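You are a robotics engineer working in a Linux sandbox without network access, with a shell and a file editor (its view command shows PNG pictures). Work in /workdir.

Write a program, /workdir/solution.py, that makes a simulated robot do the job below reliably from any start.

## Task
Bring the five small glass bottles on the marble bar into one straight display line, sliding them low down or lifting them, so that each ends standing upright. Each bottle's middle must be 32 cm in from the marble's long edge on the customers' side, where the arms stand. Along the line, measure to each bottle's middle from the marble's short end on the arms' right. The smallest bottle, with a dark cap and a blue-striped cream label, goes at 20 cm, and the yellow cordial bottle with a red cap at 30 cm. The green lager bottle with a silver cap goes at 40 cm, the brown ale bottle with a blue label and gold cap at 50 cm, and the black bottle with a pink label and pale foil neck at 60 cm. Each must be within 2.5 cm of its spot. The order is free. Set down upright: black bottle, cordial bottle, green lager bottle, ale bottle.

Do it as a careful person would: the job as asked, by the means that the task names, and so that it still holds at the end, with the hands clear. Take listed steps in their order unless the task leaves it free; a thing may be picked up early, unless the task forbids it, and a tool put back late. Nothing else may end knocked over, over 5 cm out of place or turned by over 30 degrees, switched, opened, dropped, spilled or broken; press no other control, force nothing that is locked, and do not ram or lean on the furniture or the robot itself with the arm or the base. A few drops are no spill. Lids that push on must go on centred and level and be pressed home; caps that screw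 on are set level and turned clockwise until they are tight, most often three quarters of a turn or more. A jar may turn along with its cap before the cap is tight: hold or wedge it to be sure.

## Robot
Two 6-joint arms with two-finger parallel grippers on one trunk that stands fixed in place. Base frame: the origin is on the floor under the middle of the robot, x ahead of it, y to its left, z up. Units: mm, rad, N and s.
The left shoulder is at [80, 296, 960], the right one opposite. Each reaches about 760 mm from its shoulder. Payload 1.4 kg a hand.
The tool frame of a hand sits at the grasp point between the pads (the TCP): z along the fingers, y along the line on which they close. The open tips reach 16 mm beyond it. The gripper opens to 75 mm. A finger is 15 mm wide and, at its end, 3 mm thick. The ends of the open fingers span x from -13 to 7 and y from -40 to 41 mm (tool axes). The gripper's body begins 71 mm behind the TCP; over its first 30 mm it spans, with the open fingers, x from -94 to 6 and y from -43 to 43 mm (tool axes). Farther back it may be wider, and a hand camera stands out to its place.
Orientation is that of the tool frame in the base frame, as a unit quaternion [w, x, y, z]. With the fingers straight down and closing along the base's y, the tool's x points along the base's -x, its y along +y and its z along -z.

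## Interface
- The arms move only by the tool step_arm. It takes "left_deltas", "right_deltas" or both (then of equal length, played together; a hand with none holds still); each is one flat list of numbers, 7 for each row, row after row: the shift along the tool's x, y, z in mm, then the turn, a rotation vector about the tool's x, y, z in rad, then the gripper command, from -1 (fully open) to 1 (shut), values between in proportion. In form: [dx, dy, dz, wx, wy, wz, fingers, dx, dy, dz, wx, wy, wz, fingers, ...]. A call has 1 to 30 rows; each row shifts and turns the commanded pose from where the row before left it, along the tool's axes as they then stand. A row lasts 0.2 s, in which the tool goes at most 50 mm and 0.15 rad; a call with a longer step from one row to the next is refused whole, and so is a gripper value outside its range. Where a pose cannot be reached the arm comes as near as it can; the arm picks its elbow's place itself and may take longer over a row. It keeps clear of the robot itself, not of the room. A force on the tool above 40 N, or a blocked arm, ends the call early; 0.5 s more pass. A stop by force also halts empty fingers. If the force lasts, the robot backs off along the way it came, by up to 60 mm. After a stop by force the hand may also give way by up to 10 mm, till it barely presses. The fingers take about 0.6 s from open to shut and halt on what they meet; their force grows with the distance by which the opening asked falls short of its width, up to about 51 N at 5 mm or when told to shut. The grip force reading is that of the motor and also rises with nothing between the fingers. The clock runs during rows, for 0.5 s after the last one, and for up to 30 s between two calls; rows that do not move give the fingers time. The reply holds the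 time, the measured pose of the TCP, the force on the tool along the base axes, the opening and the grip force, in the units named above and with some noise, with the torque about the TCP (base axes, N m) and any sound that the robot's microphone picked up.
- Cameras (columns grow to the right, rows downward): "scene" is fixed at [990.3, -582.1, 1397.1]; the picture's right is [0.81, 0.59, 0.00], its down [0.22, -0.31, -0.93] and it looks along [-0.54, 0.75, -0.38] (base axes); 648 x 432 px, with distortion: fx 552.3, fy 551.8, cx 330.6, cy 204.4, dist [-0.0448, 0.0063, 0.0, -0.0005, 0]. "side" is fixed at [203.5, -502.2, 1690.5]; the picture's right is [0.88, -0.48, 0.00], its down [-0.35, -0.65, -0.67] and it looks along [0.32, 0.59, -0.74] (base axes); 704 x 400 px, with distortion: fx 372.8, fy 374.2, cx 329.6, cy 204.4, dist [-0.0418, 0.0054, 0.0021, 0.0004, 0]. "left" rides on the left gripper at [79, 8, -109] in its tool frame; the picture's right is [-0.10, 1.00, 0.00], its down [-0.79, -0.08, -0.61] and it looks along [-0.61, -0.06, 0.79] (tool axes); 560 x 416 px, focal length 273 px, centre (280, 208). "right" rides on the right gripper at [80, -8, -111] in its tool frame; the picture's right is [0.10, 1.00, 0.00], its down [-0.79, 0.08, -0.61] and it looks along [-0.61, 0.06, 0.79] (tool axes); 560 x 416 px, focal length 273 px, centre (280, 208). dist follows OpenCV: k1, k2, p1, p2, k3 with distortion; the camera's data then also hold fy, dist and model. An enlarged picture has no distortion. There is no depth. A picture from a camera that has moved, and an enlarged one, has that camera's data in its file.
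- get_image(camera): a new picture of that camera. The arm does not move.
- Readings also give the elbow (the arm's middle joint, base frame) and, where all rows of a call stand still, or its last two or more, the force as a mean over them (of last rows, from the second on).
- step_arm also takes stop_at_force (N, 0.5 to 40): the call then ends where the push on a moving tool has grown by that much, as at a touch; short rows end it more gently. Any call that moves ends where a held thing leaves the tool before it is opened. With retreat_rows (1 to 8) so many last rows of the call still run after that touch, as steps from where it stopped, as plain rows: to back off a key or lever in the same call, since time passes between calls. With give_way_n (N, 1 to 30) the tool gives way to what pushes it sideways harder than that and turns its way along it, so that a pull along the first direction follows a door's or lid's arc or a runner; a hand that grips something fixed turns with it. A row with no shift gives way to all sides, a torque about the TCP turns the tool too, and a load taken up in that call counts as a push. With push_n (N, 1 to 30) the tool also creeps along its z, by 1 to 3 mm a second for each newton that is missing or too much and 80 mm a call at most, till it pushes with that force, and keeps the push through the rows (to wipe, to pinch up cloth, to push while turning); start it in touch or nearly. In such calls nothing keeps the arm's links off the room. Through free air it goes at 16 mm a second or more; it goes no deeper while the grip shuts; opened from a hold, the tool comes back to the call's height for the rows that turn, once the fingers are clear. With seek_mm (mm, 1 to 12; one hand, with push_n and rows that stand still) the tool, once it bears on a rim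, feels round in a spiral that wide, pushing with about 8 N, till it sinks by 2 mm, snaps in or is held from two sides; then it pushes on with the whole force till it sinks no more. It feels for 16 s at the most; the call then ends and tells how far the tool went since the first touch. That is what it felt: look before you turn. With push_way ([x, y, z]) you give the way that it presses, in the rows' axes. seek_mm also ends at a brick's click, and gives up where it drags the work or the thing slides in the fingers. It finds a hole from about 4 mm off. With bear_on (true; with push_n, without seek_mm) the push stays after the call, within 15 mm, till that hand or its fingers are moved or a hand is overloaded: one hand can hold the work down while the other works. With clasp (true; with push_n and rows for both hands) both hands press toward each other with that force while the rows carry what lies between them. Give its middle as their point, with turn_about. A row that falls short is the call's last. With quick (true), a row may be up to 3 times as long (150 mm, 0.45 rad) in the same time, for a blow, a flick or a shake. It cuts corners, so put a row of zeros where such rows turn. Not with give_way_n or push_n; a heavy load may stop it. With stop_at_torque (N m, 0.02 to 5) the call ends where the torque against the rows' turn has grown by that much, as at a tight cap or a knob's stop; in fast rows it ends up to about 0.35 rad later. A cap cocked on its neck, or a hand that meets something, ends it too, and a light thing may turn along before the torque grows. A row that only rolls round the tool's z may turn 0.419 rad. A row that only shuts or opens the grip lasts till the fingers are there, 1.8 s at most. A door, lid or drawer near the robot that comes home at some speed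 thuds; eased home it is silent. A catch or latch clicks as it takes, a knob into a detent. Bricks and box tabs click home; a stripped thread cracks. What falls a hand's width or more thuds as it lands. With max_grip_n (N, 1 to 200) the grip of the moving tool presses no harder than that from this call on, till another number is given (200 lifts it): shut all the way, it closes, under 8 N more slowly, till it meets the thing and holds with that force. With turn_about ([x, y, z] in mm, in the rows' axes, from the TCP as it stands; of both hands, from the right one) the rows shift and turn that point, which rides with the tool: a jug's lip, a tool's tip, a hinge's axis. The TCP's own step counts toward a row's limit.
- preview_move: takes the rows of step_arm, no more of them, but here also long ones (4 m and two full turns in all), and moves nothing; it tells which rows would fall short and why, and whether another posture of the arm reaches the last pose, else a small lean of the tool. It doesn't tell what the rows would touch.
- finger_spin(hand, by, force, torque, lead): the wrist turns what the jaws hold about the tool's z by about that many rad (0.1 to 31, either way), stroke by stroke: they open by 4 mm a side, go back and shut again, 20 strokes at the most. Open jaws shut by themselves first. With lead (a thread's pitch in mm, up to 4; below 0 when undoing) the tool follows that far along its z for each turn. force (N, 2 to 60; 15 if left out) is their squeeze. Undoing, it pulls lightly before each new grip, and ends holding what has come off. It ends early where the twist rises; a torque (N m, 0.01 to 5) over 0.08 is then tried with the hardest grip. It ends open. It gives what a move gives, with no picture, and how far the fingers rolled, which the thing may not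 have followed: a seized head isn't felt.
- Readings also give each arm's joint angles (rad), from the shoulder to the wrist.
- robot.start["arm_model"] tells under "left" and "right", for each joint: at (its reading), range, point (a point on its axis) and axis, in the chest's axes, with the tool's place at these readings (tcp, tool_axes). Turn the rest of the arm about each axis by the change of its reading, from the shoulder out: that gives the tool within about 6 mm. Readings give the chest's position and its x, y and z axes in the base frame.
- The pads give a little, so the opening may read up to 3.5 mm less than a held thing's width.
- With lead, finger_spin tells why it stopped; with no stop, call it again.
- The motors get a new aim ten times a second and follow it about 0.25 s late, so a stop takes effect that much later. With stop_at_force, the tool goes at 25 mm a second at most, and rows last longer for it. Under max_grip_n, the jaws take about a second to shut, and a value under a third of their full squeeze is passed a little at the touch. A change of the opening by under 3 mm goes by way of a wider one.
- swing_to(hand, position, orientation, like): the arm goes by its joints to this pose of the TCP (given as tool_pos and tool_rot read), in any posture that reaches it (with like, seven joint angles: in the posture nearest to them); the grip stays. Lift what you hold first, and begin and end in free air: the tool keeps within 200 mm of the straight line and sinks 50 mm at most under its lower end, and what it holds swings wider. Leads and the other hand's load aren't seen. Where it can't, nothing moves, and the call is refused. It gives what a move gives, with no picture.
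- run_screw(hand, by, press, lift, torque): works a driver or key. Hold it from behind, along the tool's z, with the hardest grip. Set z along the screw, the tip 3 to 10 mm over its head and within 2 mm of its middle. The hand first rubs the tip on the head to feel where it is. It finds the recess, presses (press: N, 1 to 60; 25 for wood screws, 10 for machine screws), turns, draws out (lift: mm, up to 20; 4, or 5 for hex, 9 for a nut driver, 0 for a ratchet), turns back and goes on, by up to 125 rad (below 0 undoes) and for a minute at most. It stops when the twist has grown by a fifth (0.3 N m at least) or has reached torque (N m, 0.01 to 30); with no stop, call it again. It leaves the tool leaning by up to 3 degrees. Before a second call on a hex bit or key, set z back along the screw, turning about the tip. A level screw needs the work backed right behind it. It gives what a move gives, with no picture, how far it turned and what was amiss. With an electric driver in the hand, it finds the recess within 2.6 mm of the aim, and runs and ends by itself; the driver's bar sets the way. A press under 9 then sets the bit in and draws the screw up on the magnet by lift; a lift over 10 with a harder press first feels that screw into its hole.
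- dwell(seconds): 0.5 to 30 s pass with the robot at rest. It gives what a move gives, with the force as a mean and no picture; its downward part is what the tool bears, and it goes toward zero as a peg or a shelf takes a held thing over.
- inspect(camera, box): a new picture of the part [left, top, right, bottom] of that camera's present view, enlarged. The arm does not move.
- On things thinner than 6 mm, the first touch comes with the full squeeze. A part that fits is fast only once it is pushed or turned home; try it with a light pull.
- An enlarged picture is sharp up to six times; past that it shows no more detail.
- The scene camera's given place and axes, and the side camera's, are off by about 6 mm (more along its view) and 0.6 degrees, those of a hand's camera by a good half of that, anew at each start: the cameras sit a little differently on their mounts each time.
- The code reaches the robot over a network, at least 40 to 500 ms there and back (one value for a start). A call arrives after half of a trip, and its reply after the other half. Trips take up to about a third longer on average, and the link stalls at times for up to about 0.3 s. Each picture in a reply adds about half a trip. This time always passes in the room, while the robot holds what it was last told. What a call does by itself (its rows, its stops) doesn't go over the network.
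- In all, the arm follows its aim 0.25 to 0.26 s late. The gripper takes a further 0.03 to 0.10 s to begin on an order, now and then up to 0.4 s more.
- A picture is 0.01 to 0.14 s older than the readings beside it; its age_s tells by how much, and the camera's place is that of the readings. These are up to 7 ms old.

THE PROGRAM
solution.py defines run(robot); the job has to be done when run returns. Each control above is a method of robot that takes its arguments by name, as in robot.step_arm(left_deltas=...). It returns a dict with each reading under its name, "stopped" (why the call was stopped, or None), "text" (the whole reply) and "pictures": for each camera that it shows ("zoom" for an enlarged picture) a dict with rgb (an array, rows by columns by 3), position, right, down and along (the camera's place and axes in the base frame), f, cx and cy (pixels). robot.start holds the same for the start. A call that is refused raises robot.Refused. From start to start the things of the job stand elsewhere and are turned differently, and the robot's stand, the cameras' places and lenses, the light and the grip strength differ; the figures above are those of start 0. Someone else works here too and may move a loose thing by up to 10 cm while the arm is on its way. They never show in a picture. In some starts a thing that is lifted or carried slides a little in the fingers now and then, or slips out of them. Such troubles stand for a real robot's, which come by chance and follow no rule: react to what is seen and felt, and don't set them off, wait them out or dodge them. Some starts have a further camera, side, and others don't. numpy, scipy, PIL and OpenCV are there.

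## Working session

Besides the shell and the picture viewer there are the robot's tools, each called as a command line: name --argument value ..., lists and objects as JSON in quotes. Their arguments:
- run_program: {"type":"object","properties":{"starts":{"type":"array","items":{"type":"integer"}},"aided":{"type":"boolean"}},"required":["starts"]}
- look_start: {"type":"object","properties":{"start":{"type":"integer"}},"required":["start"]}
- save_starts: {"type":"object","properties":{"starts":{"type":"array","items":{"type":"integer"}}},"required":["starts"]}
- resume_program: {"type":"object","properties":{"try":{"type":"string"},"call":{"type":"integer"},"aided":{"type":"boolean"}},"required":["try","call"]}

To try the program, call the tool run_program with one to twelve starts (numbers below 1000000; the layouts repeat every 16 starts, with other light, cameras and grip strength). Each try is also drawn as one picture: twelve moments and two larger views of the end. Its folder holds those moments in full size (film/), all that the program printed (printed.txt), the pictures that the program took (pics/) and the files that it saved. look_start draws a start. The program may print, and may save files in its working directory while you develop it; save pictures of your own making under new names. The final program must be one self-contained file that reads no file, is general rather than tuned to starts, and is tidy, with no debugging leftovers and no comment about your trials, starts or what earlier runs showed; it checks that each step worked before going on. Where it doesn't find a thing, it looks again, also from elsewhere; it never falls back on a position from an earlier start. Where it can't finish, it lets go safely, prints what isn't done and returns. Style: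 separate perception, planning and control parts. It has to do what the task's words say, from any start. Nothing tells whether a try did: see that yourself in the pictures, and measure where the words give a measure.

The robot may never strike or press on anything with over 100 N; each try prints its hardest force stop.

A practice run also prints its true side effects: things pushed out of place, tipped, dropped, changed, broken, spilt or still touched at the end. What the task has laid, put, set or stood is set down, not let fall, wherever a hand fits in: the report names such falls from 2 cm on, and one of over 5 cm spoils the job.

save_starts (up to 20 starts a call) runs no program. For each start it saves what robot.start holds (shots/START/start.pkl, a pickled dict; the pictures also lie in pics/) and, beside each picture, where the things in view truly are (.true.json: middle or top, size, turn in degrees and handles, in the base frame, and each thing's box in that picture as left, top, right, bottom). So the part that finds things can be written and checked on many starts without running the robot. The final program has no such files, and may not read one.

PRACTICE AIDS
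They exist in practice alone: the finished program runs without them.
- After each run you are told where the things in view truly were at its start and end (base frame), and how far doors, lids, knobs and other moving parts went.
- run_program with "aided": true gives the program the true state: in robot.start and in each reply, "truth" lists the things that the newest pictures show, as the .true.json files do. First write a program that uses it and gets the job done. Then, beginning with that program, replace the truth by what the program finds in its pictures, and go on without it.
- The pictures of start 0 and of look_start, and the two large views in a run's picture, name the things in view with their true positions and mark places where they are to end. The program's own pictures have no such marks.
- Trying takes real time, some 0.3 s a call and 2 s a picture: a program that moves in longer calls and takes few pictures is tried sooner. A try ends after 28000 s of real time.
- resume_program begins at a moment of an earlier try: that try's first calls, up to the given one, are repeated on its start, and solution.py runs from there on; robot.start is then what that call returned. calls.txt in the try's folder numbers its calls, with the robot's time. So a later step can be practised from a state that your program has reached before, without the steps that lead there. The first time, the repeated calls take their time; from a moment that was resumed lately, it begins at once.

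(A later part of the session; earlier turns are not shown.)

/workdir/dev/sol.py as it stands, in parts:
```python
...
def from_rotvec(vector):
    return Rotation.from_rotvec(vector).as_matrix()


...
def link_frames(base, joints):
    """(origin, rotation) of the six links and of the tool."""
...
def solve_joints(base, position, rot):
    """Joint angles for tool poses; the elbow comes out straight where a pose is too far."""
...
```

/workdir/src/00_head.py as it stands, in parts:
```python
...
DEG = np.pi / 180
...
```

```bash
cd /workdir && for f in common.py calib.py t1.py fit2.py mkbottles.py kin0.py; do echo "#### $f"; cat dev/$f; done; echo; echo "### solution"; cat solution.py | tail -80
```

```text
#### common.py
import os; os.environ['OMP_NUM_THREADS']='1'; os.environ['OPENBLAS_NUM_THREADS']='1'
import sys,glob,pickle,time; sys.path.insert(0,'/workdir/dev')
import sol
from sol import *
from mont import mont
cv2.setNumThreads(1)
np.set_printoptions(linewidth=200,suppress=True,precision=2)
MARB={0:(400,-450),1:(400,-350),2:(400,-350),3:(400,-350),4:(450,-200),5:(400,-450),6:(400,-350),7:(450,-400),8:(300,-550),9:(300,-250),10:(400,-400),11:(400,-450),12:(300,-450),13:(300,-550),14:(450,-200),15:(400,-350)}
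NAMES=dict(zip(('dash','cordial','beer','ale','sparkling'),BOTTLES))
def truth(r): return {NAMES[t['name'].split()[1]]:np.array([*t['centre'][:2],945.]) for t in r['truth'] if 'centre' in t and 'sealed' in t['name']}
import json
def load_survey(d):
    """old exploration logs -> (seed, start, [(name,picture,postures)], truth)"""
    s=int(d.split('start')[1]); st=pickle.load(open(f'/workdir/shots/{s}/start.pkl','rb')); w=World(st); out=[]
    for t,c,r in pickle.load(open(d+'/log.pkl','rb')):
        if t=='move': post={h:w.arms[h].joints_in_reply(r) for h in HANDS}
        for k,P in r['pictures'].items(): out.append((k,P,post)); T=truth(r)
    return s,st,out,T
SURV=[d for d in sorted(glob.glob('/workdir/runs/00[56]_*')) if not d.endswith('start24')]
def draw(w,v,sc=1):
    im=cv2.resize((255*(v.rgb[...,::-1]/255)**.75).astype(np.uint8),None,fx=sc,fy=sc,interpolation=cv2.INTER_CUBIC)
    O=[bottle_outline(b,w.foot(b),v.eye,8)[0] for b in w.standing]
    c=w.from_bar([(0,1300,0),(0,0,0),(w['depth'][0],0,0),(w['depth'][0],900,0)]); O+=[straight_edge(a,b,UP,v.eye,15)[0] for a,b in zip(c,c[1:])]; O.append(O[-3]-BAR_THICKNESS*UP)
    X=np.vstack(O); u,z=v.project(X); u=u[v.sees(u,z)]
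    if v.name in HANDS:
        p,R=v.tool; u=np.vstack([u]+[v.project(straight_edge(p+R@(f*a),p+R@(f*b),UP,v.eye,3)[0])[0] for a,b,_ in JAW_EDGES for f in np.array([(1,1,1),(1,-1,1)])])
    for x in u: cv2.circle(im,tuple(int(round(a)) for a in (x+.5)*sc-.5),1 if sc>1 else 0,(0,255,0),-1)
    return im[::-1,::-1] if v.name in HANDS else im
#### calib.py
from common import *
def calibrated(d):
    s,st,pics,T=load_survey(d); w=World(st); V=[View(w,*p) for p in pics]; prior=w.mean.copy()
    square_up(w,V); yaw=w['bar'][3]; prior[w.index['bar']]=w['bar']; fit(w,V,prior,(12,8,5,3)); find_bar(w,V); tb=sol.TRACE[-1]
    prior[:2]=w['bar'][:2]; fit(w,V,prior,(10,6,4,3))
    for b in BOTTLES: w.put(b,w.from_bar(T[b]-[*MARB[s%16],945]),8); prior[w.index[b]]=w[b]
    w.cov=fit(w,V,prior,(6,5,4,3,2,2))
    err=np.array([w.to_bar(w.foot(b))-(T[b]-[*MARB[s%16],945]) for b in BOTTLES])[:,:2]
    print(s,round(yaw/DEG,1),np.array(tb[1:])-[MARB[s%16][0],0,MARB[s%16][1],0],(w['bar']-[*MARB[s%16],945,0])/[1,1,1,DEG],err.mean(0),err.std(0),w['left','mount'][:3],w['right','mount'][:3],flush=True)
    return w,V
if __name__=='__main__':
    S=[[[] for k in range(3)] for b in BOTTLES]; J=[]
    for d in SURV:
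        w,V=calibrated(d)
        if d.endswith('33'): mont([draw(w,V[i],2) for i in (0,8)],2,'dev/m1.png')
        for v in V:
            F=colour_features(w,v).astype(np.float32)
            for r,_,_,wt,_ in jaw_terms(w,v,5): J.append((v.name,r,wt))
            for i,b in enumerate(BOTTLES):
                X,z=bottle_face(b,w.foot(b),v.eye); u,dd=v.project(X); ok=v.sees(u,dd)
                for o in BOTTLES:
                    if o is not b: ok&=~hidden_by(o,w.foot(o),v.eye,X,3)
                f=v.sample(F,u)
                for k in range(3): S[i][k]+=list(f[ok&(b.part_at(z)==k)])*(1 if v.name in HANDS else 4)
    pickle.dump((S,J),open('dev/samples.pkl','wb'))
    for h in HANDS: print(np.nanmedian([np.where(wt>.01,r,np.nan) for n,r,wt in J if n==h],0).round(1))
#### t1.py
from common import *
def cal(d):
    s,st,pics,T=load_survey(d); w=World(st); V=[View(w,*p) for p in pics]; prior=w.mean.copy()
    square_up(w,V); fit(w,V,prior,(12,8,5,3))
    for b in BOTTLES: w.put(b,T[b],.4); prior[w.index[b]]=w[b]
    find_bar(w,V); prior[:2]=w['bar'][:2];c=fit(w,V,prior,(8,6,5,4,3,3,2,2))
    return s,w,V,prior
inner=np.array([(-6,37.5,12),(-15,37.5,1.5),(-24,37.5,-9),(-35,38.5,-21),(-45,39.7,-33)]); outer=np.array([(6,40.3,12),(6,42,0),(6,44,-12),(6,49,-24),(6,55,-36),(6,61,-48)])
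for it in range(3):
    sol.JAW_EDGES=[(a,b,sd) for P,sd in((inner,-1),(outer,1)) for a,b in zip(P,P[1:])]; R=[]; out=[]; E=[]
    for d in SURV:
        s,w,V,prior=cal(d); E.append([*(w['bar']-[*MARB[s%16],945,0])/[1,1,1,DEG],*w['depth'],*w['left','mount'][:3],*w['right','mount'][:3]])
        for v in V:
            if v.name in HANDS:
                for r,J,_,wt,_ in jaw_terms(w,v,4):
                    m=w.index[v.name,'mount']; R.append((np.where(wt>.015,r/J[:,m.start+1],np.nan),-(J@w.mean)/J[:,m.start+1]))
                    cv=dict(c=v.eye,R=v.axes); out.append(dict(s=s,h=v.name,a=v.postures[v.name],C0=dict(c=v.given[0],R=v.given[1]),C=cv,q=1,sd=np.ones(3)*.4,mount=w[v.name,'mount'].copy(),off=w[v.name,'offset']/DEG,base=w[v.name,'base'].copy()))
    dy=np.nanmedian([a for a,b in R],0)+np.mean([b for a,b in R],0)
    pts=np.vstack([np.c_[(p:=straight_edge(f*a,f*b,UP,np.array([80,0,-110]),3)[0]),np.full(len(p),sd)] for a,b,sd in sol.JAW_EDGES for f in np.array([(1,1,1),(1,-1,1)])])
    y=abs(pts[:,1]+dy)
    for P,sd in((inner,-1),(outer,1)):
        k=pts[:,3]==sd; A=np.array([np.interp(-pts[k,2],-P[:,2],e) for e in np.eye(len(P))]).T; P[:,1]=np.linalg.lstsq(A,y[k])[0]; print(P[:,1],(y[k]-A@P[:,1]).std())
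    print(np.mean(E,0),np.std(E,0))
pickle.dump(out,open('dev/poses.pkl','wb'))
for h in HANDS:
    X=np.array([o['off'] for o in out if o['h']==h]);Y=np.array([o['base'] for o in out if o['h']==h]); B=np.linalg.lstsq(X,Y)[0]; print(B.T,(Y-X@B).std(0),X.std(0),X.mean(0),abs(X).max(0))
#### fit2.py
import sys,glob; sys.path.insert(0,'dev')
from fit0 import *
from scipy.optimize import minimize
np.set_printoptions(linewidth=200,suppress=True,precision=2)
D=pickle.load(open('dev/poses.pkl','rb'))
def chain(hand,a):
    out=[]; p=np.array([60,-300.*SIGN[hand],960]); R=np.eye(3)
    for k,(ax,off) in enumerate(zip((2,1,1,1,0,2),([20,0,0],[0,0,264],[-60,0,245],[0,0,74],[0,0,0],[44,0,166.3]))):
        out.append((p,R[:,ax])); R=R@(rx,ry,rz)[ax](a[k]); p=p+R@off
    return out,p,R
G={}
for d in D:
    if d['q']<.33: continue
    ch,p,R=chain(d['h'],d['a']); c=d['C0']['c']; k=np.pi/180
    J=np.array([np.r_[np.cross(w,c-o)*k,w] for o,w in ch]).T
    M=np.block([[R,0*R],[0*R,R]]); B=np.eye(6); B[:3,3:]=np.array([np.cross(w,c-ch[0][0])*k for w in np.eye(3)]).T
    Tt=np.array([np.r_[np.cross(w,c-p)*k,w] for w in R.T]).T
    y=np.r_[d['C']['c']-c,np.degrees(Rot.from_matrix(d['C']['R']@d['C0']['R'].T).as_rotvec())]
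    ms=[(1.2,(ch[1][0]+ch[2][0])/2,1),(1,(ch[2][0]+ch[3][0])/2,2),(.8,ch[4][0],3),(.7,p-R@[44,0,100],5)]
    tau=np.array([sum(m*9.81e-3*np.cross(x-o,[0,0,-1])@w for m,x,j in ms if j>=i) for i,(o,w) in enumerate(ch)])
    G.setdefault((d['s'],d['h']),[]).append(dict(J=J,M=M,B=B,y=y,S=J*tau,sd=d['sd'],T=Tt,A=J*(d['a']-[0,-.3,1.3,1.5,0,0])))
names='j1 j2 j3 j4 j5 j6 mt mr bt br sag tcp gain n1 n2 n3 n4 n5 n6 mt_n mr_n'.split()
def cov(g,x):
    st=lambda k:np.vstack([e[k] for e in g]); F=np.hstack([st('J')*x[:6],st('M')*np.repeat(x[6:8],3),st('B')*np.repeat(x[8:10],3),st('S')*x[10],st('T')*x[11],st('A')*x[12]]); K=F@F.T
    for i,e in enumerate(g): n=e['J']*x[13:19]; K[6*i:6*i+6,6*i:6*i+6]+=n@n.T+np.diag(np.r_[(e['sd'][:3]*x[19])**2,[x[20]**2]*3])
    return F,K
def nll(l):
    x=np.exp(l[:21]); t=0
    for g in G.values():
        F,K=cov(g,x); y=np.concatenate([e['y']-e['S'][:,1:4]@l[21:] for e in g]); t+=np.linalg.slogdet(K)[1]+(len(y)+4)*np.log1p(y@np.linalg.solve(K,y)/4)
    return t
r=minimize(nll,np.r_[np.log([.5,.5,.5,1.5,1.5,1.5,2,.3,1,.2,.05,.5,.3,.1,.1,.1,.1,.1,.1,3,.1]),0,0,0],method='L-BFGS-B',options=dict(maxiter=50))
print(dict(zip(names,np.exp(r.x).round(2).tolist())),r.x[21:],sum(map(len,G.values())),len(D))
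x=np.exp(r.x[:21])
for k,g in list(G.items())[20:34]:
    F,K=cov(g,x); y=np.concatenate([e['y']-e['S'][:,1:4]@r.x[21:] for e in g]); w=F.T@np.linalg.solve(K,y); print(k,w[:6]*x[:6],w[6:9]*x[6],(y-F@w).reshape(-1,6).std(0))
#### mkbottles.py
import pickle,os
col=pickle.load(open('dev/colours.pkl','rb')) if os.path.exists('dev/colours.pkl') else None
B=[('small bottle',200,'((0, 22), (4, 24), (110, 24), (130, 17.5), (150, 15.3), (170, 14.8))',(7,113),128),
('cordial bottle',300,'((0, 25.5), (4, 28), (136, 28), (146, 25), (167, 16.5), (215, 14.8))',(16,139),175),
('lager bottle',400,'LONGNECK',(26,98),219),('ale bottle',500,'LONGNECK',(26,98),219),
('black bottle',600,'((0, 28.5), (4, 31), (112, 31), (132, 28.5), (176, 19.5), (234, 15), (250, 15.4))',(20,85),175)]
s='LONGNECK = ((0, 27.5), (4, 30), (122, 30), (133, 27), (159, 16), (219, 13), (221, 15), (228, 13))\nBOTTLES = (\n'
for i,(n,a,p,l,t) in enumerate(B):
    s+=f'    Bottle(\n        "{n}", along={a}, label_band={l}, top_from={t},\n        profile={p},\n        colours=(\n'
    for k in range(3):
        rows=col[i][k] if col else [[1,0,0,0,1,1,1]]
        s+='            ['+',\n             '.join('('+', '.join(f'{v:.2f}'.replace('-0.00','0.00') for v in r)+')' for r in rows)+'],\n'
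    s+='        )),\n'
s+=')\n\n'
open('src/05_bottles.py','w').write(s)
#### kin0.py
import numpy as np, cv2, pickle, time
from scipy.spatial.transform import Rotation as Rot
SIGN={'left':-1,'right':1}
def rx(a): return Rot.from_rotvec([a,0,0]).as_matrix()
def ry(a): return Rot.from_rotvec([0,a,0]).as_matrix()
def rz(a): return Rot.from_rotvec([0,0,a]).as_matrix()
def canon(hand,q):
    s=SIGN[hand]; return np.array([s*q[0],q[1],q[3],q[4],s*(q[5]-np.pi/2),s*q[6]])
def fk(hand,a):
    R=rz(a[0]); p=np.array([60,-300.*SIGN[hand],960])+R@[20,0,0]
    R=R@ry(a[1]); p=p+R@[0,0,264]
    R=R@ry(a[2]); p=p+R@[-60,0,245]
    R=R@ry(a[3]); p=p+R@[0,0,74]
    R=R@rx(a[4])@rz(a[5]); p=p+R@[44,0,166.3]
    return p,R
def ik(hand,p,R):
    w=p-R@[44,0,166.3]-np.array([60,-300.*SIGN[hand],960])
    a1=np.arctan2(w[1],w[0]); M=rz(-a1)@R
    phi=np.arctan2(M[0,2],M[2,2])%(2*np.pi); b5=-np.arcsin(M[1,2]); b6=np.arctan2(M[1,0],M[1,1])
    r=np.hypot(w[0],w[1])-20-74*np.sin(phi); z=w[2]-74*np.cos(phi)
    L2=np.hypot(60,245); d=np.hypot(r,z)
    e=np.arccos((d*d-264**2-L2**2)/(2*264*L2))
    q2=np.arctan2(r,z)-np.arctan2(L2*np.sin(e),264+L2*np.cos(e)); q3=e+np.arctan2(60,245)
    return np.array([a1,q2,q3,phi-q2-q3,b5,b6])
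def pose(r,hand):
    w,x,y,z=r[hand+'_tool_rot']; return np.array(r[hand+'_tool_pos'],float),Rot.from_quat([x,y,z,w]).as_matrix()
def orient(yaw,pitch,roll=0): return rz(np.radians(yaw))@ry(np.radians(90+pitch))@rz(np.radians(roll))
class Ex:
    def __init__(s,robot):
        s.r=robot; s.last=robot.start; s.cmd={h:pose(s.last,h) for h in SIGN}; s.g={h:-1 for h in SIGN}; s.log=[]
    def rec(s,tag,r):
        s.log.append((tag,{h:s.cmd[h] for h in SIGN},r)); return r
    def rows(s,h,poses,**kw):
        rows=[]
        for p,R in poses:
            p0,R0=s.cmd[h]; rows.append(list(R0.T@(p-p0))+list(Rot.from_matrix(R0.T@R).as_rotvec())+[s.g[h]]); s.cmd[h]=(p,R)
        for i in range(0,len(rows),30):
            s.last=s.rec('move',s.r.step_arm(**{h+'_deltas':[float(v) for r in rows[i:i+30] for v in r]},**kw))
        p,R=pose(s.last,h)
        print(h,'t',s.last['t'],'cmd',s.cmd[h][0].round(1),'err',(p-s.cmd[h][0]).round(1),np.degrees(Rot.from_matrix(R@s.cmd[h][1].T).as_rotvec()).round(1),'dq',np.degrees(canon(h,s.last[h+'_joint angles'])-ik(h,*s.cmd[h])).round(1),'F',s.last[h+'_wrist_force'],'w',s.last[h+'_width'],s.last[h+'_finger_force'],s.last['stopped'],list(s.last['pictures']))
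    def joint(s,h,a,step=.08):
        a0=ik(h,*s.cmd[h]); a=np.array(a); n=int(np.ceil(np.abs(a-a0).sum()/step/1.6))+1
        s.rows(h,[fk(h,a0+(a-a0)*k/n) for k in range(1,n+1)])
    def line(s,h,p,R=None,step=20,**kw):
        p0,R0=s.cmd[h]; R=R0 if R is None else R; p=np.array(p,float); w=Rot.from_matrix(R0.T@R).as_rotvec()
        n=int(max(np.linalg.norm(p-p0)/step,np.linalg.norm(w)/.1))+1
        s.rows(h,[(p0+(p-p0)*k/n,R0@Rot.from_rotvec(w*k/n).as_matrix()) for k in range(1,n+1)],**kw)
    def img(s,c): return s.rec('img',s.r.get_image(camera=c))
    def zoom(s,c,box): return s.rec('zoom '+c,s.r.inspect(camera=c,box=[int(b) for b in box]))
    def zoomat(s,c,p,size):
        P=s.r.start['pictures'][c]; d=np.array(p)-P['position']; z=d@P['along']; u=P['cx']+P['f']*(d@P['right'])/z; v=P['cy']+P['f']*(d@P['down'])/z; k=size*P['f']/z/2
        H,W=P['rgb'].shape[:2]
        try: return s.zoom(c,[max(0,u-k),max(0,v-k),min(W,u+k),min(H,v+k)])
        except Exception as e: print('zoom',e)
    def save(s): pickle.dump(s.log,open('log.pkl','wb'))

### solution
def candidates(world, evidence, bottle, blur):
    """Likely feet of a bottle, and for each view the foot close by that suits it best."""
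    grid = np.meshgrid(np.arange(15, 520, GRID_STEP), np.arange(12, 950, GRID_STEP), 0)
    feet = world.from_bar(np.concatenate(grid, -1))
    maps = [e.votes(bottle, feet)[1].sum(-1) for e in evidence]
    reach = np.arange(-2 * blur, 2 * blur + 1)
    penalty = 0.06 * (reach[:, None] ** 2 + reach ** 2) / max(blur, 1) ** 2
    total = sum(ndimage.grey_dilation(m, structure=-penalty, mode="nearest") for m in maps)
    peaks = np.argwhere(total == ndimage.maximum_filter(total, 7))
    peaks = peaks[np.argsort(-total[tuple(peaks.T)])[:CANDIDATES]]
    per_view = []
    for score in maps:
        padded = np.pad(score, 2 * blur, constant_values=-9)
        best = [(padded[i:i + len(reach), j:j + len(reach)] - penalty).argmax() for i, j in peaks]
        cells = peaks + reach[np.transpose(np.unravel_index(best, penalty.shape))]
        per_view.append(feet[tuple(cells.T)])
    return feet[tuple(peaks.T)], np.array(per_view)


def find_bottles(world, views, blur):
    """The set of places that explains the views best: {bottle: (foot, score, stayed)}."""
    evidence = [Evidence(world, view) for view in views]
    places, shifted, votes, scores = [], [], [], []
    for bottle in BOTTLES:
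        feet, per_view = candidates(world, evidence, bottle, blur)
        bonus = np.zeros(len(feet))
        if bottle in world.standing:
            apart = np.linalg.norm(feet - world.foot(bottle), axis=1) > GRID_STEP
            feet = np.insert(feet[apart], 0, world.foot(bottle), 0)
            per_view = np.insert(per_view[:, apart], 0, world.foot(bottle), 1)
            bonus = np.insert(bonus[apart], 0, STAY_BONUS)
        places.append(feet)
        shifted.append(per_view)
        votes.append([e.votes(bottle, f) for e, f in zip(evidence, per_view)])
        scores.append(bonus + sum(vote.sum(-1) for _, vote in votes[-1]))
    choice = np.ix_(*[range(len(feet)) for feet in places])
    shares = [score[axis] for score, axis in zip(scores, choice)]
    for i, j in itertools.permutations(range(len(BOTTLES)), 2):
        gaps = np.linalg.norm(places[i][:, None] - places[j], axis=2)
        loss = 50.0 * (gaps < BOTTLES[i].radius + BOTTLES[j].radius - 12)
        for view, (points, vote), feet in zip(views, votes[i], shifted[j]):
            for k, foot in enumerate(feet):
                loss[:, k] += (vote * hidden_by(BOTTLES[j], foot, view.eye, points)).sum(1)
        shares[i] = shares[i] - loss[choice[i], choice[j]]
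    total = sum(shares)
    best = np.unravel_index(total.argmax(), total.shape)
    trace("found", total, best, places, shares)
    return {bottle: (places[i][best[i]], shares[i][best], bottle in world.standing and not best[i])
            for i, bottle in enumerate(BOTTLES)}


def understand(world, views):
    """Bring the belief up to date with new views."""
    first = not world.bar_found
    world.cov += world.drift
    prior = world.mean.copy()
    if first:
        square_up(world, views)
        prior[world.index["bar"]] = world["bar"]
        fit(world, views, prior, (12, 8, 5, 3))
        find_bar(world, views)
        if not world.bar_found:
            world.mean = prior
            return
        prior[world.index["bar"]][:2] = world["bar"][:2]
        fit(world, views, prior, (10, 6, 4, 3))
    for bottle, (foot, score, stayed) in find_bottles(world, views, blur=int(first)).items():
        if score < FOUND_SCORE:
            world.standing = [b for b in world.standing if b is not bottle]
        elif not stayed:
            world.put(bottle, foot, 8)
            prior[world.index[bottle]] = world[bottle]
    world.cov = fit(world, views, prior, (5, 4, 3, 2, 2))




TRACE = []
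def trace(*a):
    TRACE.append(a)
```

```bash
cd /workdir && sed -n 290,318p src/20_percept.py; cat dev/fit0.py | head -30; cat dev/mont.py; python3 - <<'E'
import pickle,numpy as np
st=pickle.load(open('shots/0/start.pkl','rb'))
print(st.keys()); print(st['arm_model']['right'])
E
```

```text
    normals, rays, length = view.lines
    room = turn(2, world["bar"][3])
    axis = room.T[view.line_misfit(room.T @ view.axes).argmin(0)]
    normals, rays = normals @ view.axes.T, rays @ view.axes.T
    sigma = np.hypot(0.003, 1.5 / length ** 1.5 + 0.12 / length)
    sigma *= np.sqrt(1.02 - (rays * axis).sum(1) ** 2)
    residual = (normals * axis).sum(1) / sigma
    by_camera = np.hstack([0 * axis, np.cross(normals, axis)]) / sigma[:, None]
    by_world = by_camera @ view.slope
    by_world[:, world.index["bar"].stop - 1] -= by_camera[:, 5]
    yield residual, by_world, by_camera * view.play, np.full(len(length), 0.4), 1.5 * slack


def outline_terms(world, view, window):
    """Residuals, in pixels, between the model's outlines and the picture's edges."""
    outlines = [(b, *bottle_outline(b, world.foot(b), view.eye, 6)) for b in world.standing]
    if world.bar_found:
        depth = world["depth"][0]
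        corners = world.from_bar([(0, 1300, 0), (0, 0, 0), (depth, 0, 0), (depth, 900, 0)])
        outlines += [("bar", *straight_edge(a, b, np.cross(b - a, UP), view.eye, 15))
                     for a, b in zip(corners, corners[1:])]
    for thing, points, normals in outlines:
        seen = view.sees(*view.project(points))
        for other in world.standing:
            if other is not thing:
                seen &= ~hidden_by(other, world.foot(other), view.eye, points, 4)
        if not seen.any():
            continue
        points, normals = points[seen], normals[seen]
import sys; sys.path.insert(0,'dev')
from kin0 import *
from mont import mont
BEER=[(0,27.5),(4,30),(122,30),(133,27),(159,16),(219,13),(221,15),(228,13)]
PROF={'dash':[(0,22),(4,24),(110,24),(130,17.5),(150,15.3),(170,14.8)],'cordial':[(0,25.5),(4,28),(136,28),(146,25),(167,16.5),(175,16.3),(200,15),(215,14.8)],'beer':BEER,'ale':BEER,'sparkling':[(0,28.5),(4,31),(112,31),(132,28.5),(176,19.5),(234,15),(238,15.6),(250,15.2)]}
def cam(P): return dict(c=np.array(P['position'],float),R=np.stack([P['right'],P['down'],P['along']],1),f=np.array([P['f'],P.get('fy',P['f'])]),o=np.array([P['cx'],P['cy']]),k=np.array(P.get('dist',[0]*5),float))
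HALF=0.5
def proj(C,X):
    d=(X-C['c'])@C['R']; z=np.maximum(d[...,2],1e-3); x=d[...,0]/z; y=d[...,1]/z; r=np.minimum(x*x+y*y,3); k=C['k']; g=1+k[0]*r+k[1]*r*r
    return np.stack([x*g+2*k[2]*x*y+k[3]*(r+2*x*x),y*g+k[2]*(r+2*y*y)+2*k[3]*x*y],-1)*C['f']+C['o']-HALF
def outline(name,B,c):
    z0,r0=np.array(PROF[name],float).T; z=np.arange(6,z0[-1]-2,6.); r=np.interp(z,z0,r0); sl=(np.interp(z+3,z0,r0)-np.interp(z-3,z0,r0))/6
    v=c-B; d=np.hypot(*v[:2]); e1=np.array([v[0],v[1],0])/d; e2=np.array([-e1[1],e1[0],0]); ez=np.array([0,0,1.])
    ct=(r+sl*(v[2]-z))/d; ok=abs(ct)<.8; z,r,sl,ct=z[ok],r[ok],sl[ok],ct[ok]; X=[];N=[]
    for s in(1,-1):
        u=ct[:,None]*e1+s*np.sqrt(1-ct*ct)[:,None]*e2; X.append(B+r[:,None]*u+z[:,None]*ez); N.append(u-sl[:,None]*ez)
    for zz,rr,t in((1,r0[1]-1.5,np.linspace(-1.2,1.2,11)),(z0[-1],r0[-1],np.linspace(-1,1,5)+np.pi*(v[2]>z0[-1]))):
        u=np.cos(t)[:,None]*e1+np.sin(t)[:,None]*e2; x=B+rr*u+zz*ez; n=np.cross(np.cross(ez,u),x-c); n*=np.sign((n*(u+ez*(1 if zz>9 else -1))).sum(1))[:,None]; X.append(x); N.append(n)
    X=np.vstack(X);N=np.vstack(N); return X,N/np.linalg.norm(N,axis=1)[:,None]
def lines(x0,y0,c,depth=800):
    X=[];N=[]
    for a,b,o in(((x0,y0),(x0,y0+1500),(-1,0,0)),((x0,y0),(x0+depth,y0),(0,-1,0)),((x0+depth,y0),(x0+depth,y0+1500),(1,0,0))):
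        a=np.array([*a,945.]);b=np.array([*b,945.]); x=a+(b-a)*np.linspace(.01,.99,int(np.linalg.norm(b-a)/15))[:,None]; n=np.cross(b-a,x-c); n*=np.sign(n@o)[:,None]; X.append(x);N.append(n/np.linalg.norm(n,axis=1)[:,None])
    return np.vstack(X),np.vstack(N)
def truth(r):
    return {t['name'].split()[1]:np.array([*t['centre'][:2],945.]) for t in r['truth'] if 'centre' in t}
def model(C,T,m):
    o=[outline(n,B,C['c']) for n,B in T.items()]+[lines(*m[:2],C['c'],m[2])]
    return np.vstack([a for a,b in o]),np.vstack([b for a,b in o])
def draw(P,C,T,m,col=(0,255,0),im=None):
import cv2, numpy as np, sys
def mont(ims, cols, out, scale=1):
    ims=[cv2.imread(i) if isinstance(i,str) else i for i in ims]
    h=max(i.shape[0] for i in ims); w=max(i.shape[1] for i in ims)
    rows=(len(ims)+cols-1)//cols
    M=np.zeros((rows*h,cols*w,3),np.uint8)
    for k,i in enumerate(ims):
        M[k//cols*h:k//cols*h+i.shape[0],k%cols*w:k%cols*w+i.shape[1]]=i
    if scale!=1: M=cv2.resize(M,None,fx=scale,fy=scale,interpolation=cv2.INTER_AREA)
    cv2.imwrite(out,M)
if __name__=='__main__':
    mont(sys.argv[4:],int(sys.argv[2]),sys.argv[1],float(sys.argv[3]))
dict_keys(['stopped', 'text', 't', 'left_tool_pos', 'left_tool_rot', 'left_wrist_force', 'left_moment', 'left_width', 'left_finger_force', 'left_joint angles', 'left_elbow', 'right_tool_pos', 'right_tool_rot', 'right_wrist_force', 'right_moment', 'right_width', 'right_finger_force', 'right_joint angles', 'right_elbow', 'chest position', 'chest axes', 'pictures', 'arm_model'])
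{'at': [0.19181, 0.13282, 0.0, 2.07258, 0.93462, 1.56591, 0.19286], 'range': [[-2.58309, 3.01942], [-1.53589, 2.05949], [0.0, 0.0], [0.03491, 3.05433], [-1.53589, 1.53589], [0.03491, 3.10669], [-2.05949, 2.05949]], 'point': [[60.0, -300.0, -40.9], [79.6, -296.2, 0.0], [79.6, -296.2, 0.0], [114.0, -289.5, 261.7], [342.5, -245.1, 164.7], [381.4, -237.6, 90.8], [342.7, -244.9, 55.4]], 'axis': [[0.0, 0.0, 1.0], [-0.1907, 0.9817, 0.0], [0.0, 0.0, 0.0], [-0.1907, 0.9817, 0.0], [-0.1907, 0.9817, 0.0], [-0.9817, -0.1907, -0.0015], [0.0006, 0.0051, -1.0]], 'slides': [False, False, False, False, False, False, False], 'tcp': [298.8, -244.2, -75.6], 'tool_axes': [[-1.0, 0.0011, -0.0006], [0.0011, 1.0, 0.0051], [0.0006, 0.0051, -1.0]]}
```

View /workdir/start0/pics/000_scene.png

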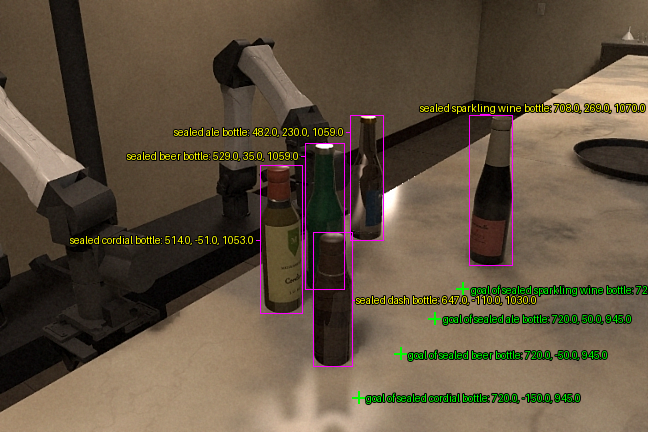

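View /workdir/dev/m1.png

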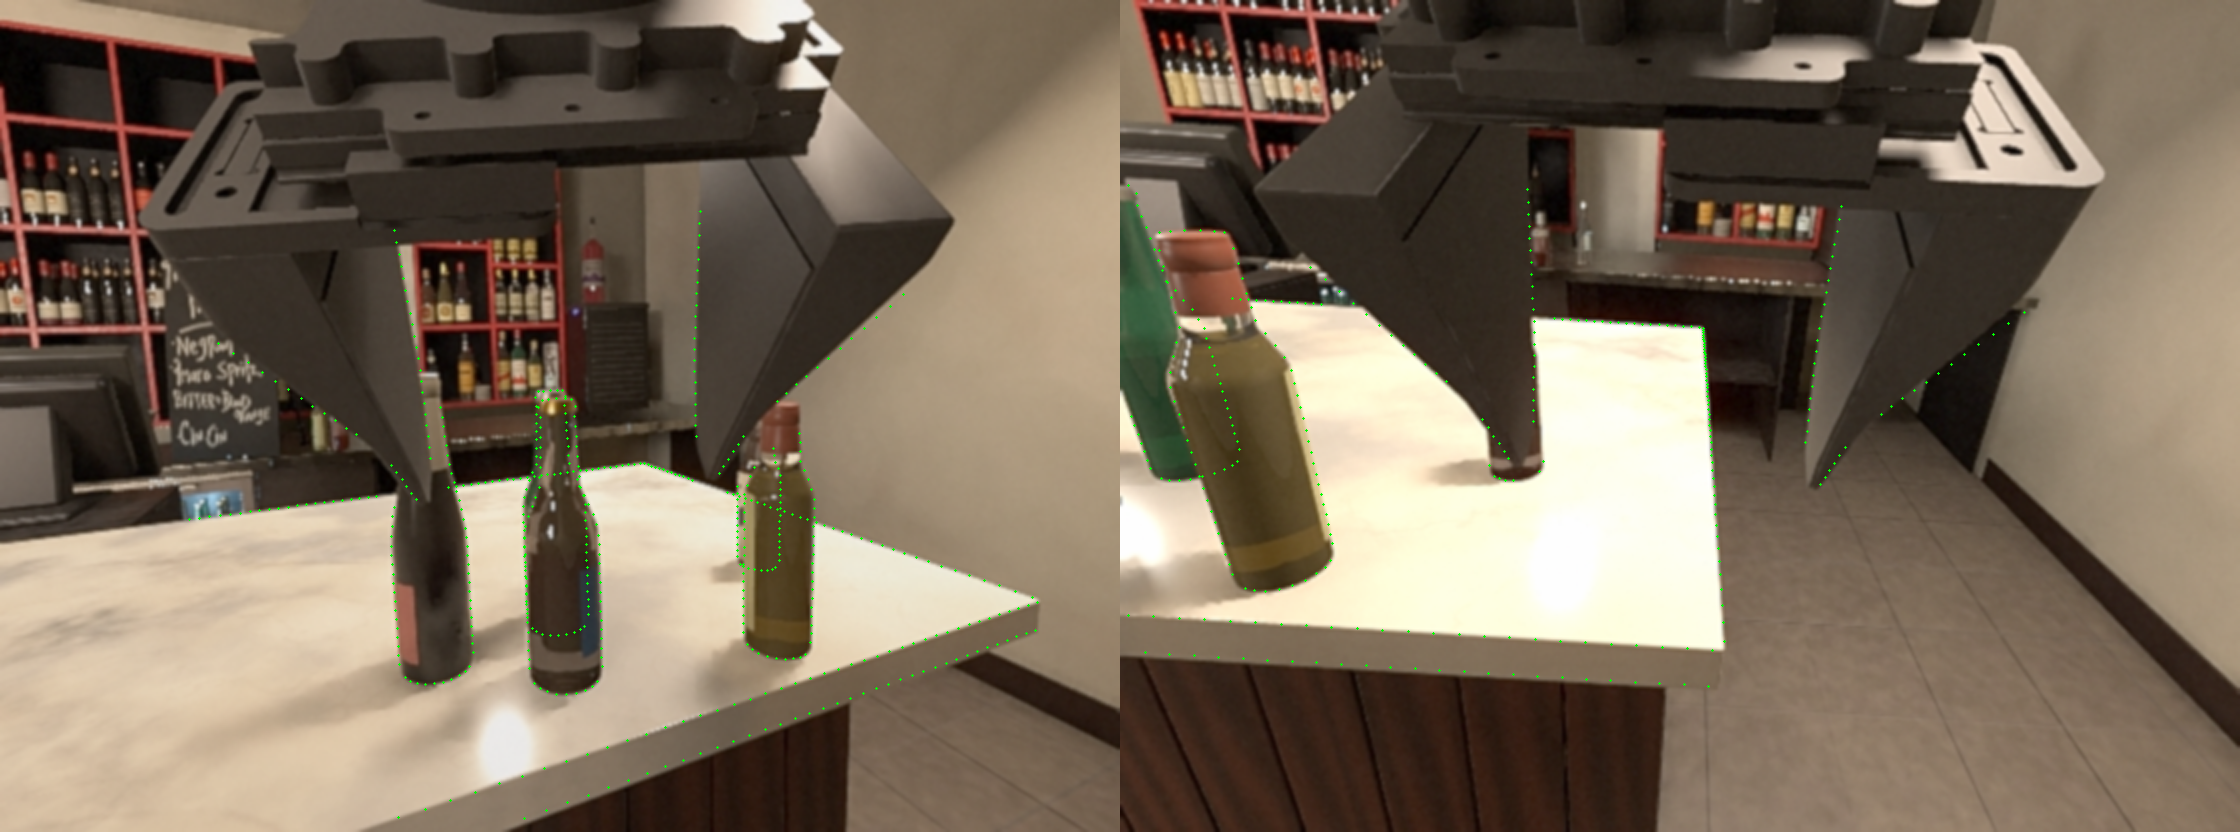

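```bash
cd /workdir && cat > dev/fit3.py <<'E'
from common import *
D=pickle.load(open('dev/poses.pkl','rb'))
G={}
for d in D:
    base=np.array([60,300. if d['h']=='left' else -300,960]); fr=link_frames(base,d['a']); p,R=fr[6]
    m=R.T@(d['C0']['c']-p), R.T@d['C0']['R']
    Rt=d['C']['R']@(from_rotvec(d['mount'][3:])@m[1]).T; pt=d['C']['c']-Rt@(m[0]+d['mount'][:3])
    q=solve_joints(base,pt,Rt)
    G.setdefault((d['s'],d['h']),[]).append((d['a'],p,pt-p,R.T@(pt-p),(q-d['a'])/DEG,d['off'],d['base']))
for k,g in list(G.items())[22:34]:
    print(k,g[0][5],g[0][6])
    for e in g: print('   ',e[0],e[2].round(1),e[3].round(1),e[4].round(1))
E
python3 dev/fit3.py
```

```text
(32, 'left') [-0.33  0.07  0.11 -1.04 -1.55  1.83] [-9.08 -2.19  0.56]
    [-0.35 -0.5   1.41  1.5   0.    0.  ] [-3.5  1.4  1.8] [ 1.6  0.1 -3.8] [-3.4 -0.9  0.2  0.1 -3.8 -0.4]
    [-0.3   0.15  0.67  1.51 -0.3  -0.01] [-5.  -0.9  3.3] [ 0.7 -0.6 -6. ] [-1.7 -1.4  1.6 -0.6 -2.4  1. ]
    [ 0.05 -0.29  1.39  1.5  -0.   -0.  ] [-4.7  2.5  1.2] [ 3.3  2.7 -3.3] [-0.8 -1.4  0.8 -0.2 -1.7  1.3]
    [-0.79 -0.2   1.15  1.46 -0.49 -0.45] [-4.6 -1.8  2.8] [ 0.6 -2.4 -5.1] [-3.1 -0.1 -0.2  0.8 -3.5 -0.4]
    [ 0.3  -0.2   1.14  1.45  0.59  0.54] [-4.5  3.6 -0.1] [ 3.6  1.1 -4.4] [ 0.  -1.3  0.9 -0.1 -1.4  2.2]
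    [-0.34 -0.5   1.4   1.49  0.01  0.01] [-3.7  1.6  1.9] [ 1.7  0.2 -4.1] [-3.3 -1.   0.2  0.1 -3.6 -0.3]
(32, 'right') [ 0.42  0.03  0.14 -0.12  0.81 -0.75] [-1.67 -0.71  1.12]
    [ 0.34 -0.5   1.41  1.5  -0.01 -0.01] [-0.4 -2.7  0.2] [ 0.8 -2.4 -1. ] [ 0.1 -0.  -0.2  0.3  0.8 -0.9]
    [0.3  0.14 0.69 1.5  0.29 0.  ] [-0.6 -0.   0.9] [-0.3 -0.1 -1. ] [ 0.4  0.4 -0.8  0.6  0.7 -0.8]
    [-0.05 -0.3   1.4   1.5   0.01 -0.  ] [-0.9 -1.7 -0.4] [ 0.9 -1.8 -0. ] [ 0.2 -0.   0.1  0.1  0.6 -0.9]
    [ 0.79 -0.2   1.15  1.45  0.48  0.44] [-1.4 -1.   1. ] [ 0.2 -0.8 -1.8] [ 0.8  0.1 -0.3  0.6  1.2 -0.5]
    [-0.3  -0.2   1.15  1.45 -0.59 -0.55] [-0.6 -2.  -0.9] [ 1.6 -1.5 -0.6] [-0.   0.1 -0.2  0.5  0.5 -1.1]
    [ 0.34 -0.49  1.4   1.5  -0.01 -0.01] [-0.4 -2.3  0.5] [ 0.6 -2.  -1.2] [ 0.2 -0.  -0.2  0.3  0.7 -0.8]
(33, 'left') [-0.08 -0.16 -0.26 -2.65  0.73 -2.33] [-14.58   3.18   0.82]
    [-0.34 -0.5   1.42  1.49  0.01  0.01] [-7.6 -3.   9.4] [ -1.7  -5.4 -11.1] [-1.  -2.2 -0.4 -0.6  0.  -3.1]
    [-0.29  0.14  0.69  1.5  -0.29  0.  ] [-7.2 -4.9  8.7] [ -2.5  -3.7 -11.4] [-0.6 -3.4  3.3 -2.7  0.5 -2.7]
    [ 0.05 -0.3   1.39  1.5   0.    0.  ] [-3.3 -0.4  7.3] [-0.9 -0.2 -7.9] [ 1.4 -2.4  0.7 -1.4  1.6 -1.1]
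    [-0.8  -0.2   1.14  1.45 -0.5  -0.44] [-10.2  -7.3   7.4] [  0.1  -8.5 -11.8] [-3.  -1.7  0.3 -0.4 -1.3 -4.6]
    [ 0.29 -0.2   1.16  1.44  0.59  0.54] [-7.4  2.3  9.5] [ -2.8  -1.4 -11.8] [ 2.5 -1.6 -0.  -0.1  2.5 -0.1]
    [-0.33 -0.49  1.4   1.49  0.02  0.02] [-7.6 -3.3  9. ] [ -1.7  -5.8 -10.6] [-1.1 -2.1 -0.3 -0.7 -0.1 -3.1]
(33, 'right') [ 0.51 -0.01  0.23  2.14  0.88  0.85] [ 5.78 -0.72 -0.74]
    [ 0.35 -0.5   1.41  1.5  -0.   -0.  ] [-1.6 -4.4 -7.3] [ 7.1 -3.6  3.4] [-1.2  0.5  0.6  1.3 -0.1 -0.4]
    [ 0.3   0.14  0.69  1.5   0.29 -0.  ] [-1.3 -0.4 -6.7] [5.8 1.1 3.5] [ 0.2  1.6 -1.5  2.5  0.4  0.5]
    [-0.04 -0.29  1.39  1.51  0.01  0.  ] [-2.2 -0.1 -5. ] [ 4.5 -0.2  3.1] [ 0.4  1.1 -0.2  1.5  0.7  0.8]
    [ 0.79 -0.21  1.17  1.45  0.49  0.45] [ 0.4 -5.7 -6.2] [ 5.  -5.5  3.9] [-0.9  0.4  0.5  1.2  0.1 -0.4]
    [-0.29 -0.2   1.15  1.45 -0.59 -0.55] [-1.   1.8 -7.9] [6.3 2.  4.8] [ 0.8  1.  -0.   1.5  1.1  1.1]
    [ 0.33 -0.5   1.4   1.49 -0.02 -0.01] [-1.4 -4.3 -7. ] [ 6.8 -3.6  3.2] [-1.2  0.6  0.5  1.4 -0.1 -0.4]
(35, 'left') [-0.04  0.01  0.14  1.79  0.13 -2.86] [ 5.1   3.33 -1.91]
    [-0.34 -0.49  1.41  1.5   0.   -0.  ] [-1.6  4.  -6.7] [6.6 3.2 3.1] [ 3.   0.2  0.8  1.   2.  -0.6]
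    [-0.3   0.15  0.67  1.51 -0.29 -0.  ] [-0.9  0.7 -7.7] [ 6.4 -0.9  4.4] [ 0.7  0.3  0.6  0.9  0.8 -2.2]
    [ 0.04 -0.29  1.39  1.5  -0.01 -0.  ] [-1.3  0.3 -5.2] [3.7 0.4 3.8] [ 1.   0.8  0.2  0.9  0.7 -1.9]
    [-0.8  -0.2   1.15  1.45 -0.49 -0.45] [ 0.2  5.3 -7.2] [5.9 5.1 4.4] [ 1.9 -0.3  1.3  0.4  1.3 -1.3]
    [ 0.29 -0.2   1.15  1.45  0.59  0.54] [-2.  -1.1 -6.4] [ 5.8 -1.9  2.9] [ 0.5  0.7  0.2  1.3  0.5 -2.4]
    [-0.35 -0.49  1.4   1.49  0.01  0.  ] [-1.6  3.6 -6.8] [6.6 2.8 3.2] [ 2.9  0.2  0.9  0.9  2.  -0.7]
(35, 'right') [ 0.35 -0.    0.    0.73  1.35 -0.29] [-1.15  0.55 -0.04]
    [ 0.34 -0.5   1.41  1.5  -0.01 -0.  ] [-2.5 -3.8 -1.8] [ 3.9 -2.8 -1.2] [ 0.7 -0.1  0.1  0.8  1.7  0. ]
    [0.3  0.15 0.68 1.5  0.29 0.  ] [-3.4 -0.5 -1.2] [ 3.2  0.1 -1.7] [ 0.8 -0.   0.   0.9  1.5 -0. ]
    [-0.05 -0.29  1.39  1.5   0.    0.  ] [-3.5 -2.1 -1.1] [ 3.5 -2.2 -0.8] [ 0.5 -0.1  0.   0.8  1.3 -0.1]
    [ 0.8  -0.2   1.15  1.46  0.49  0.45] [-1.7 -3.3 -0.8] [ 2.1 -3.  -1. ] [ 0.8  0.1 -0.1  1.1  1.7  0. ]
    [-0.29 -0.19  1.15  1.45 -0.59 -0.54] [-3.  -1.3 -3.7] [ 5.   0.3 -0.3] [ 0.4 -0.3  0.4  0.6  1.4 -0.3]
    [ 0.34 -0.5   1.4   1.5  -0.01 -0.  ] [-2.6 -3.9 -1.7] [ 4.  -2.8 -1.3] [ 0.6 -0.2  0.1  0.9  1.6 -0.1]
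(36, 'left') [ 0.06 -0.12 -0.06  0.54 -0.57 -1.92] [-2.35 -0.21 -0.34]
    [-0.36 -0.5   1.42  1.5   0.   -0.01] [-4.3  1.3 -0.8] [ 3.9 -0.3 -2.4] [-0.4 -0.5  0.1  0.7 -1.  -2.3]
    [-0.3   0.14  0.69  1.5  -0.29 -0.  ] [-4.7  0.1 -0.9] [ 3.8 -0.4 -2.9] [-0.2 -0.7  0.8  0.4 -0.6 -2.2]
    [ 0.04 -0.29  1.39  1.5  -0.01 -0.  ] [-4.7 -0.1 -0.3] [ 4.2  0.2 -2.2] [ 0.  -0.6  0.3  0.6 -0.5 -1.9]
    [-0.79 -0.2   1.15  1.46 -0.48 -0.44] [-2.9  1.6 -0.9] [ 2.7  1.1 -1.8] [-0.5 -0.3  0.3  0.8 -0.9 -2.4]
    [ 0.29 -0.2   1.16  1.45  0.59  0.54] [-5.1 -0.1 -1.4] [ 3.8 -2.4 -2.7] [ 0.2 -0.5  0.3  0.7 -0.5 -1.8]
    [-0.35 -0.49  1.4   1.49  0.01  0.  ] [-4.2  1.3 -0.8] [ 3.8 -0.2 -2.4] [-0.4 -0.5  0.1  0.7 -0.9 -2.3]
(36, 'right') [-0.64  0.23  0.41  0.21 -2.66  1.76] [-1.75 -3.59 -0.12]
    [ 0.33 -0.5   1.41  1.49 -0.02 -0.01] [-4.   2.4 -4. ] [4.9 3.6 1. ] [-2.4 -0.3  0.8  0.5 -3.7  0.4]
    [ 0.3   0.15  0.67  1.51  0.29 -0.  ] [-1.5  3.  -5.1] [4.1 4.1 2. ] [-1.1 -0.2  0.7  0.3 -3.2  1.4]
    [-0.04 -0.29  1.38  1.51  0.01  0.  ] [-1.7  2.8 -2.4] [2.8 2.8 1.1] [-2.2  0.   0.4  0.4 -3.6  0.6]
    [ 0.79 -0.21  1.15  1.46  0.49  0.45] [-4.6  2.2 -7.1] [8.1 3.1 1.4] [-0.8 -0.6  1.4  0.2 -2.7  1.4]
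    [-0.3  -0.2   1.15  1.45 -0.59 -0.54] [-2.5  1.3 -0.5] [ 1.4  2.3 -1. ] [-2.1  0.5 -0.1  1.3 -3.7  0.5]
    [ 0.34 -0.49  1.39  1.5  -0.01 -0.01] [-4.1  2.3 -4.1] [5.  3.6 1. ] [-2.4 -0.3  0.8  0.5 -3.6  0.5]
(38, 'left') [-0.24  0.24  0.36  2.   -1.16  2.88] [ 3.09 -2.69 -0.68]
    [-0.35 -0.5   1.4   1.5   0.   -0.  ] [-1.   4.9 -8.2] [7.5 4.3 4.4] [-0.8  0.6  0.8  1.3 -1.7  2.4]
    [-0.3   0.15  0.67  1.5  -0.29 -0.  ] [-1.9  1.4 -7.6] [ 7.  -0.3  3.6] [-0.8  1.4 -1.   2.4 -1.4  2.5]
    [ 0.04 -0.3   1.39  1.51 -0.   -0.  ] [-4.3  1.3 -5.6] [6.6 1.5 2.6] [-1.1  0.8  0.1  1.7 -1.4  2.1]
    [-0.8  -0.2   1.15  1.46 -0.49 -0.45] [ 0.4  5.4 -7.5] [6.1 5.2 4.7] [-0.3  0.8  0.4  1.5 -1.2  3. ]
    [ 0.3  -0.2   1.15  1.45  0.6   0.54] [-1.6  0.2 -9.1] [ 8.1 -0.5  4.4] [-1.1  0.4  0.7  1.2 -1.7  2. ]
    [-0.33 -0.5   1.4   1.5   0.02  0.01] [-0.9  4.7 -8.3] [7.4 4.1 4.4] [-0.9  0.6  0.8  1.3 -1.7  2.4]
(38, 'right') [ 0.54  0.05  0.28  3.86  1.26 -0.44] [11.82 -1.06 -1.99]
    [ 0.34 -0.5   1.41  1.5  -0.    0.  ] [ -0.6  -9.2 -12.2] [10.9 -8.5  6.6] [-2.6  1.3  0.9  2.2 -0.6 -2.8]
    [ 0.3   0.14  0.7   1.49  0.29 -0.  ] [ -0.5  -4.2 -11.9] [ 9.9 -1.8  7.7] [-0.2  2.5 -2.1  3.7  0.6 -1.1]
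    [-0.05 -0.29  1.39  1.51  0.   -0.  ] [-3.4 -1.5 -8.8] [ 7.3 -1.6  5.8] [ 0.5  2.  -0.3  2.5  1.1 -0.5]
    [ 0.79 -0.2   1.14  1.46  0.49  0.45] [  3.1 -12.3 -10.7] [  7.5 -12.3   8.3] [-2.3  0.7  0.9  1.6 -0.4 -3. ]
    [-0.3  -0.19  1.14  1.46 -0.59 -0.55] [ -0.1   1.5 -13.8] [10.5  1.3  9. ] [1.3 1.6 0.2 2.1 1.8 0.2]
    [ 0.33 -0.49  1.39  1.5  -0.02 -0.01] [ -0.5  -8.9 -12.1] [10.7 -8.2  6.6] [-2.5  1.3  0.8  2.2 -0.5 -2.7]
(39, 'left') [ 0.44 -0.05  0.12 -0.73  2.38  1.05] [-3.08  1.62 -0.86]
    [-0.37 -0.5   1.41  1.5  -0.01 -0.01] [-2.3 -3.6 -0. ] [ 0.7 -4.2 -0.6] [ 0.7 -0.7  0.7 -0.6  2.5  1.2]
    [-0.3   0.15  0.68  1.51 -0.29 -0.  ] [-1.2 -2.8 -0.6] [ 0.6 -2.9 -0.7] [ 0.6 -1.1  1.7 -1.2  2.5  1.1]
    [ 0.04 -0.29  1.39  1.5  -0.01 -0.01] [-0.2 -2.4 -0.1] [ 0.3 -2.4 -0.1] [ 1.2 -0.7  0.8 -0.7  2.9  1.7]
    [-0.79 -0.2   1.15  1.46 -0.49 -0.45] [-3.4 -3.6 -1.9] [ 3.2 -4.1 -1. ] [ 0.  -0.7  0.9 -0.6  2.1  0.8]
    [ 0.3  -0.2   1.16  1.44  0.59  0.54] [-1.2 -1.3  2.7] [-1.9 -1.7 -2.1] [ 1.3 -0.5  0.5 -0.1  3.   1.8]
    [-0.35 -0.5   1.41  1.49  0.    0.  ] [-2.3 -3.5  0.1] [ 0.6 -4.  -0.7] [ 0.8 -0.7  0.7 -0.6  2.6  1.3]
(39, 'right') [ 0.38  0.11  0.19 -1.19  1.72 -0.14] [-3.35  4.98  1.79]
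    [ 0.35 -0.5   1.42  1.49 -0.    0.  ] [2.4 3.  2.6] [-4.2  2.   0.2] [ 3.9  0.2 -0.3 -0.6  4.1  2.4]
    [0.3  0.14 0.7  1.5  0.29 0.  ] [1.4 4.4 4. ] [-4.7  3.4 -1.9] [ 1.7  0.9 -1.8  0.4  2.5  0.8]
    [-0.04 -0.3   1.4   1.5   0.01  0.01] [2.2 0.6 1.2] [-2.4  0.7  0.1] [ 1.8 -0.1  0.  -0.6  2.4  1.1]
    [ 0.8  -0.2   1.16  1.44  0.49  0.44] [0.9 5.8 4.4] [-4.5  5.4 -1.6] [ 2.4  1.1 -1.4  0.4  3.2  1.5]
    [-0.29 -0.2   1.15  1.44 -0.59 -0.54] [1.2 0.5 1.2] [-1.8 -0.1  0.3] [ 1.6 -0.4  0.1 -0.9  2.5  0.9]
    [ 0.34 -0.5   1.41  1.49 -0.02 -0.01] [2.4 2.8 2.7] [-4.2  1.8  0.2] [ 3.7  0.2 -0.3 -0.6  4.1  2.3]
```

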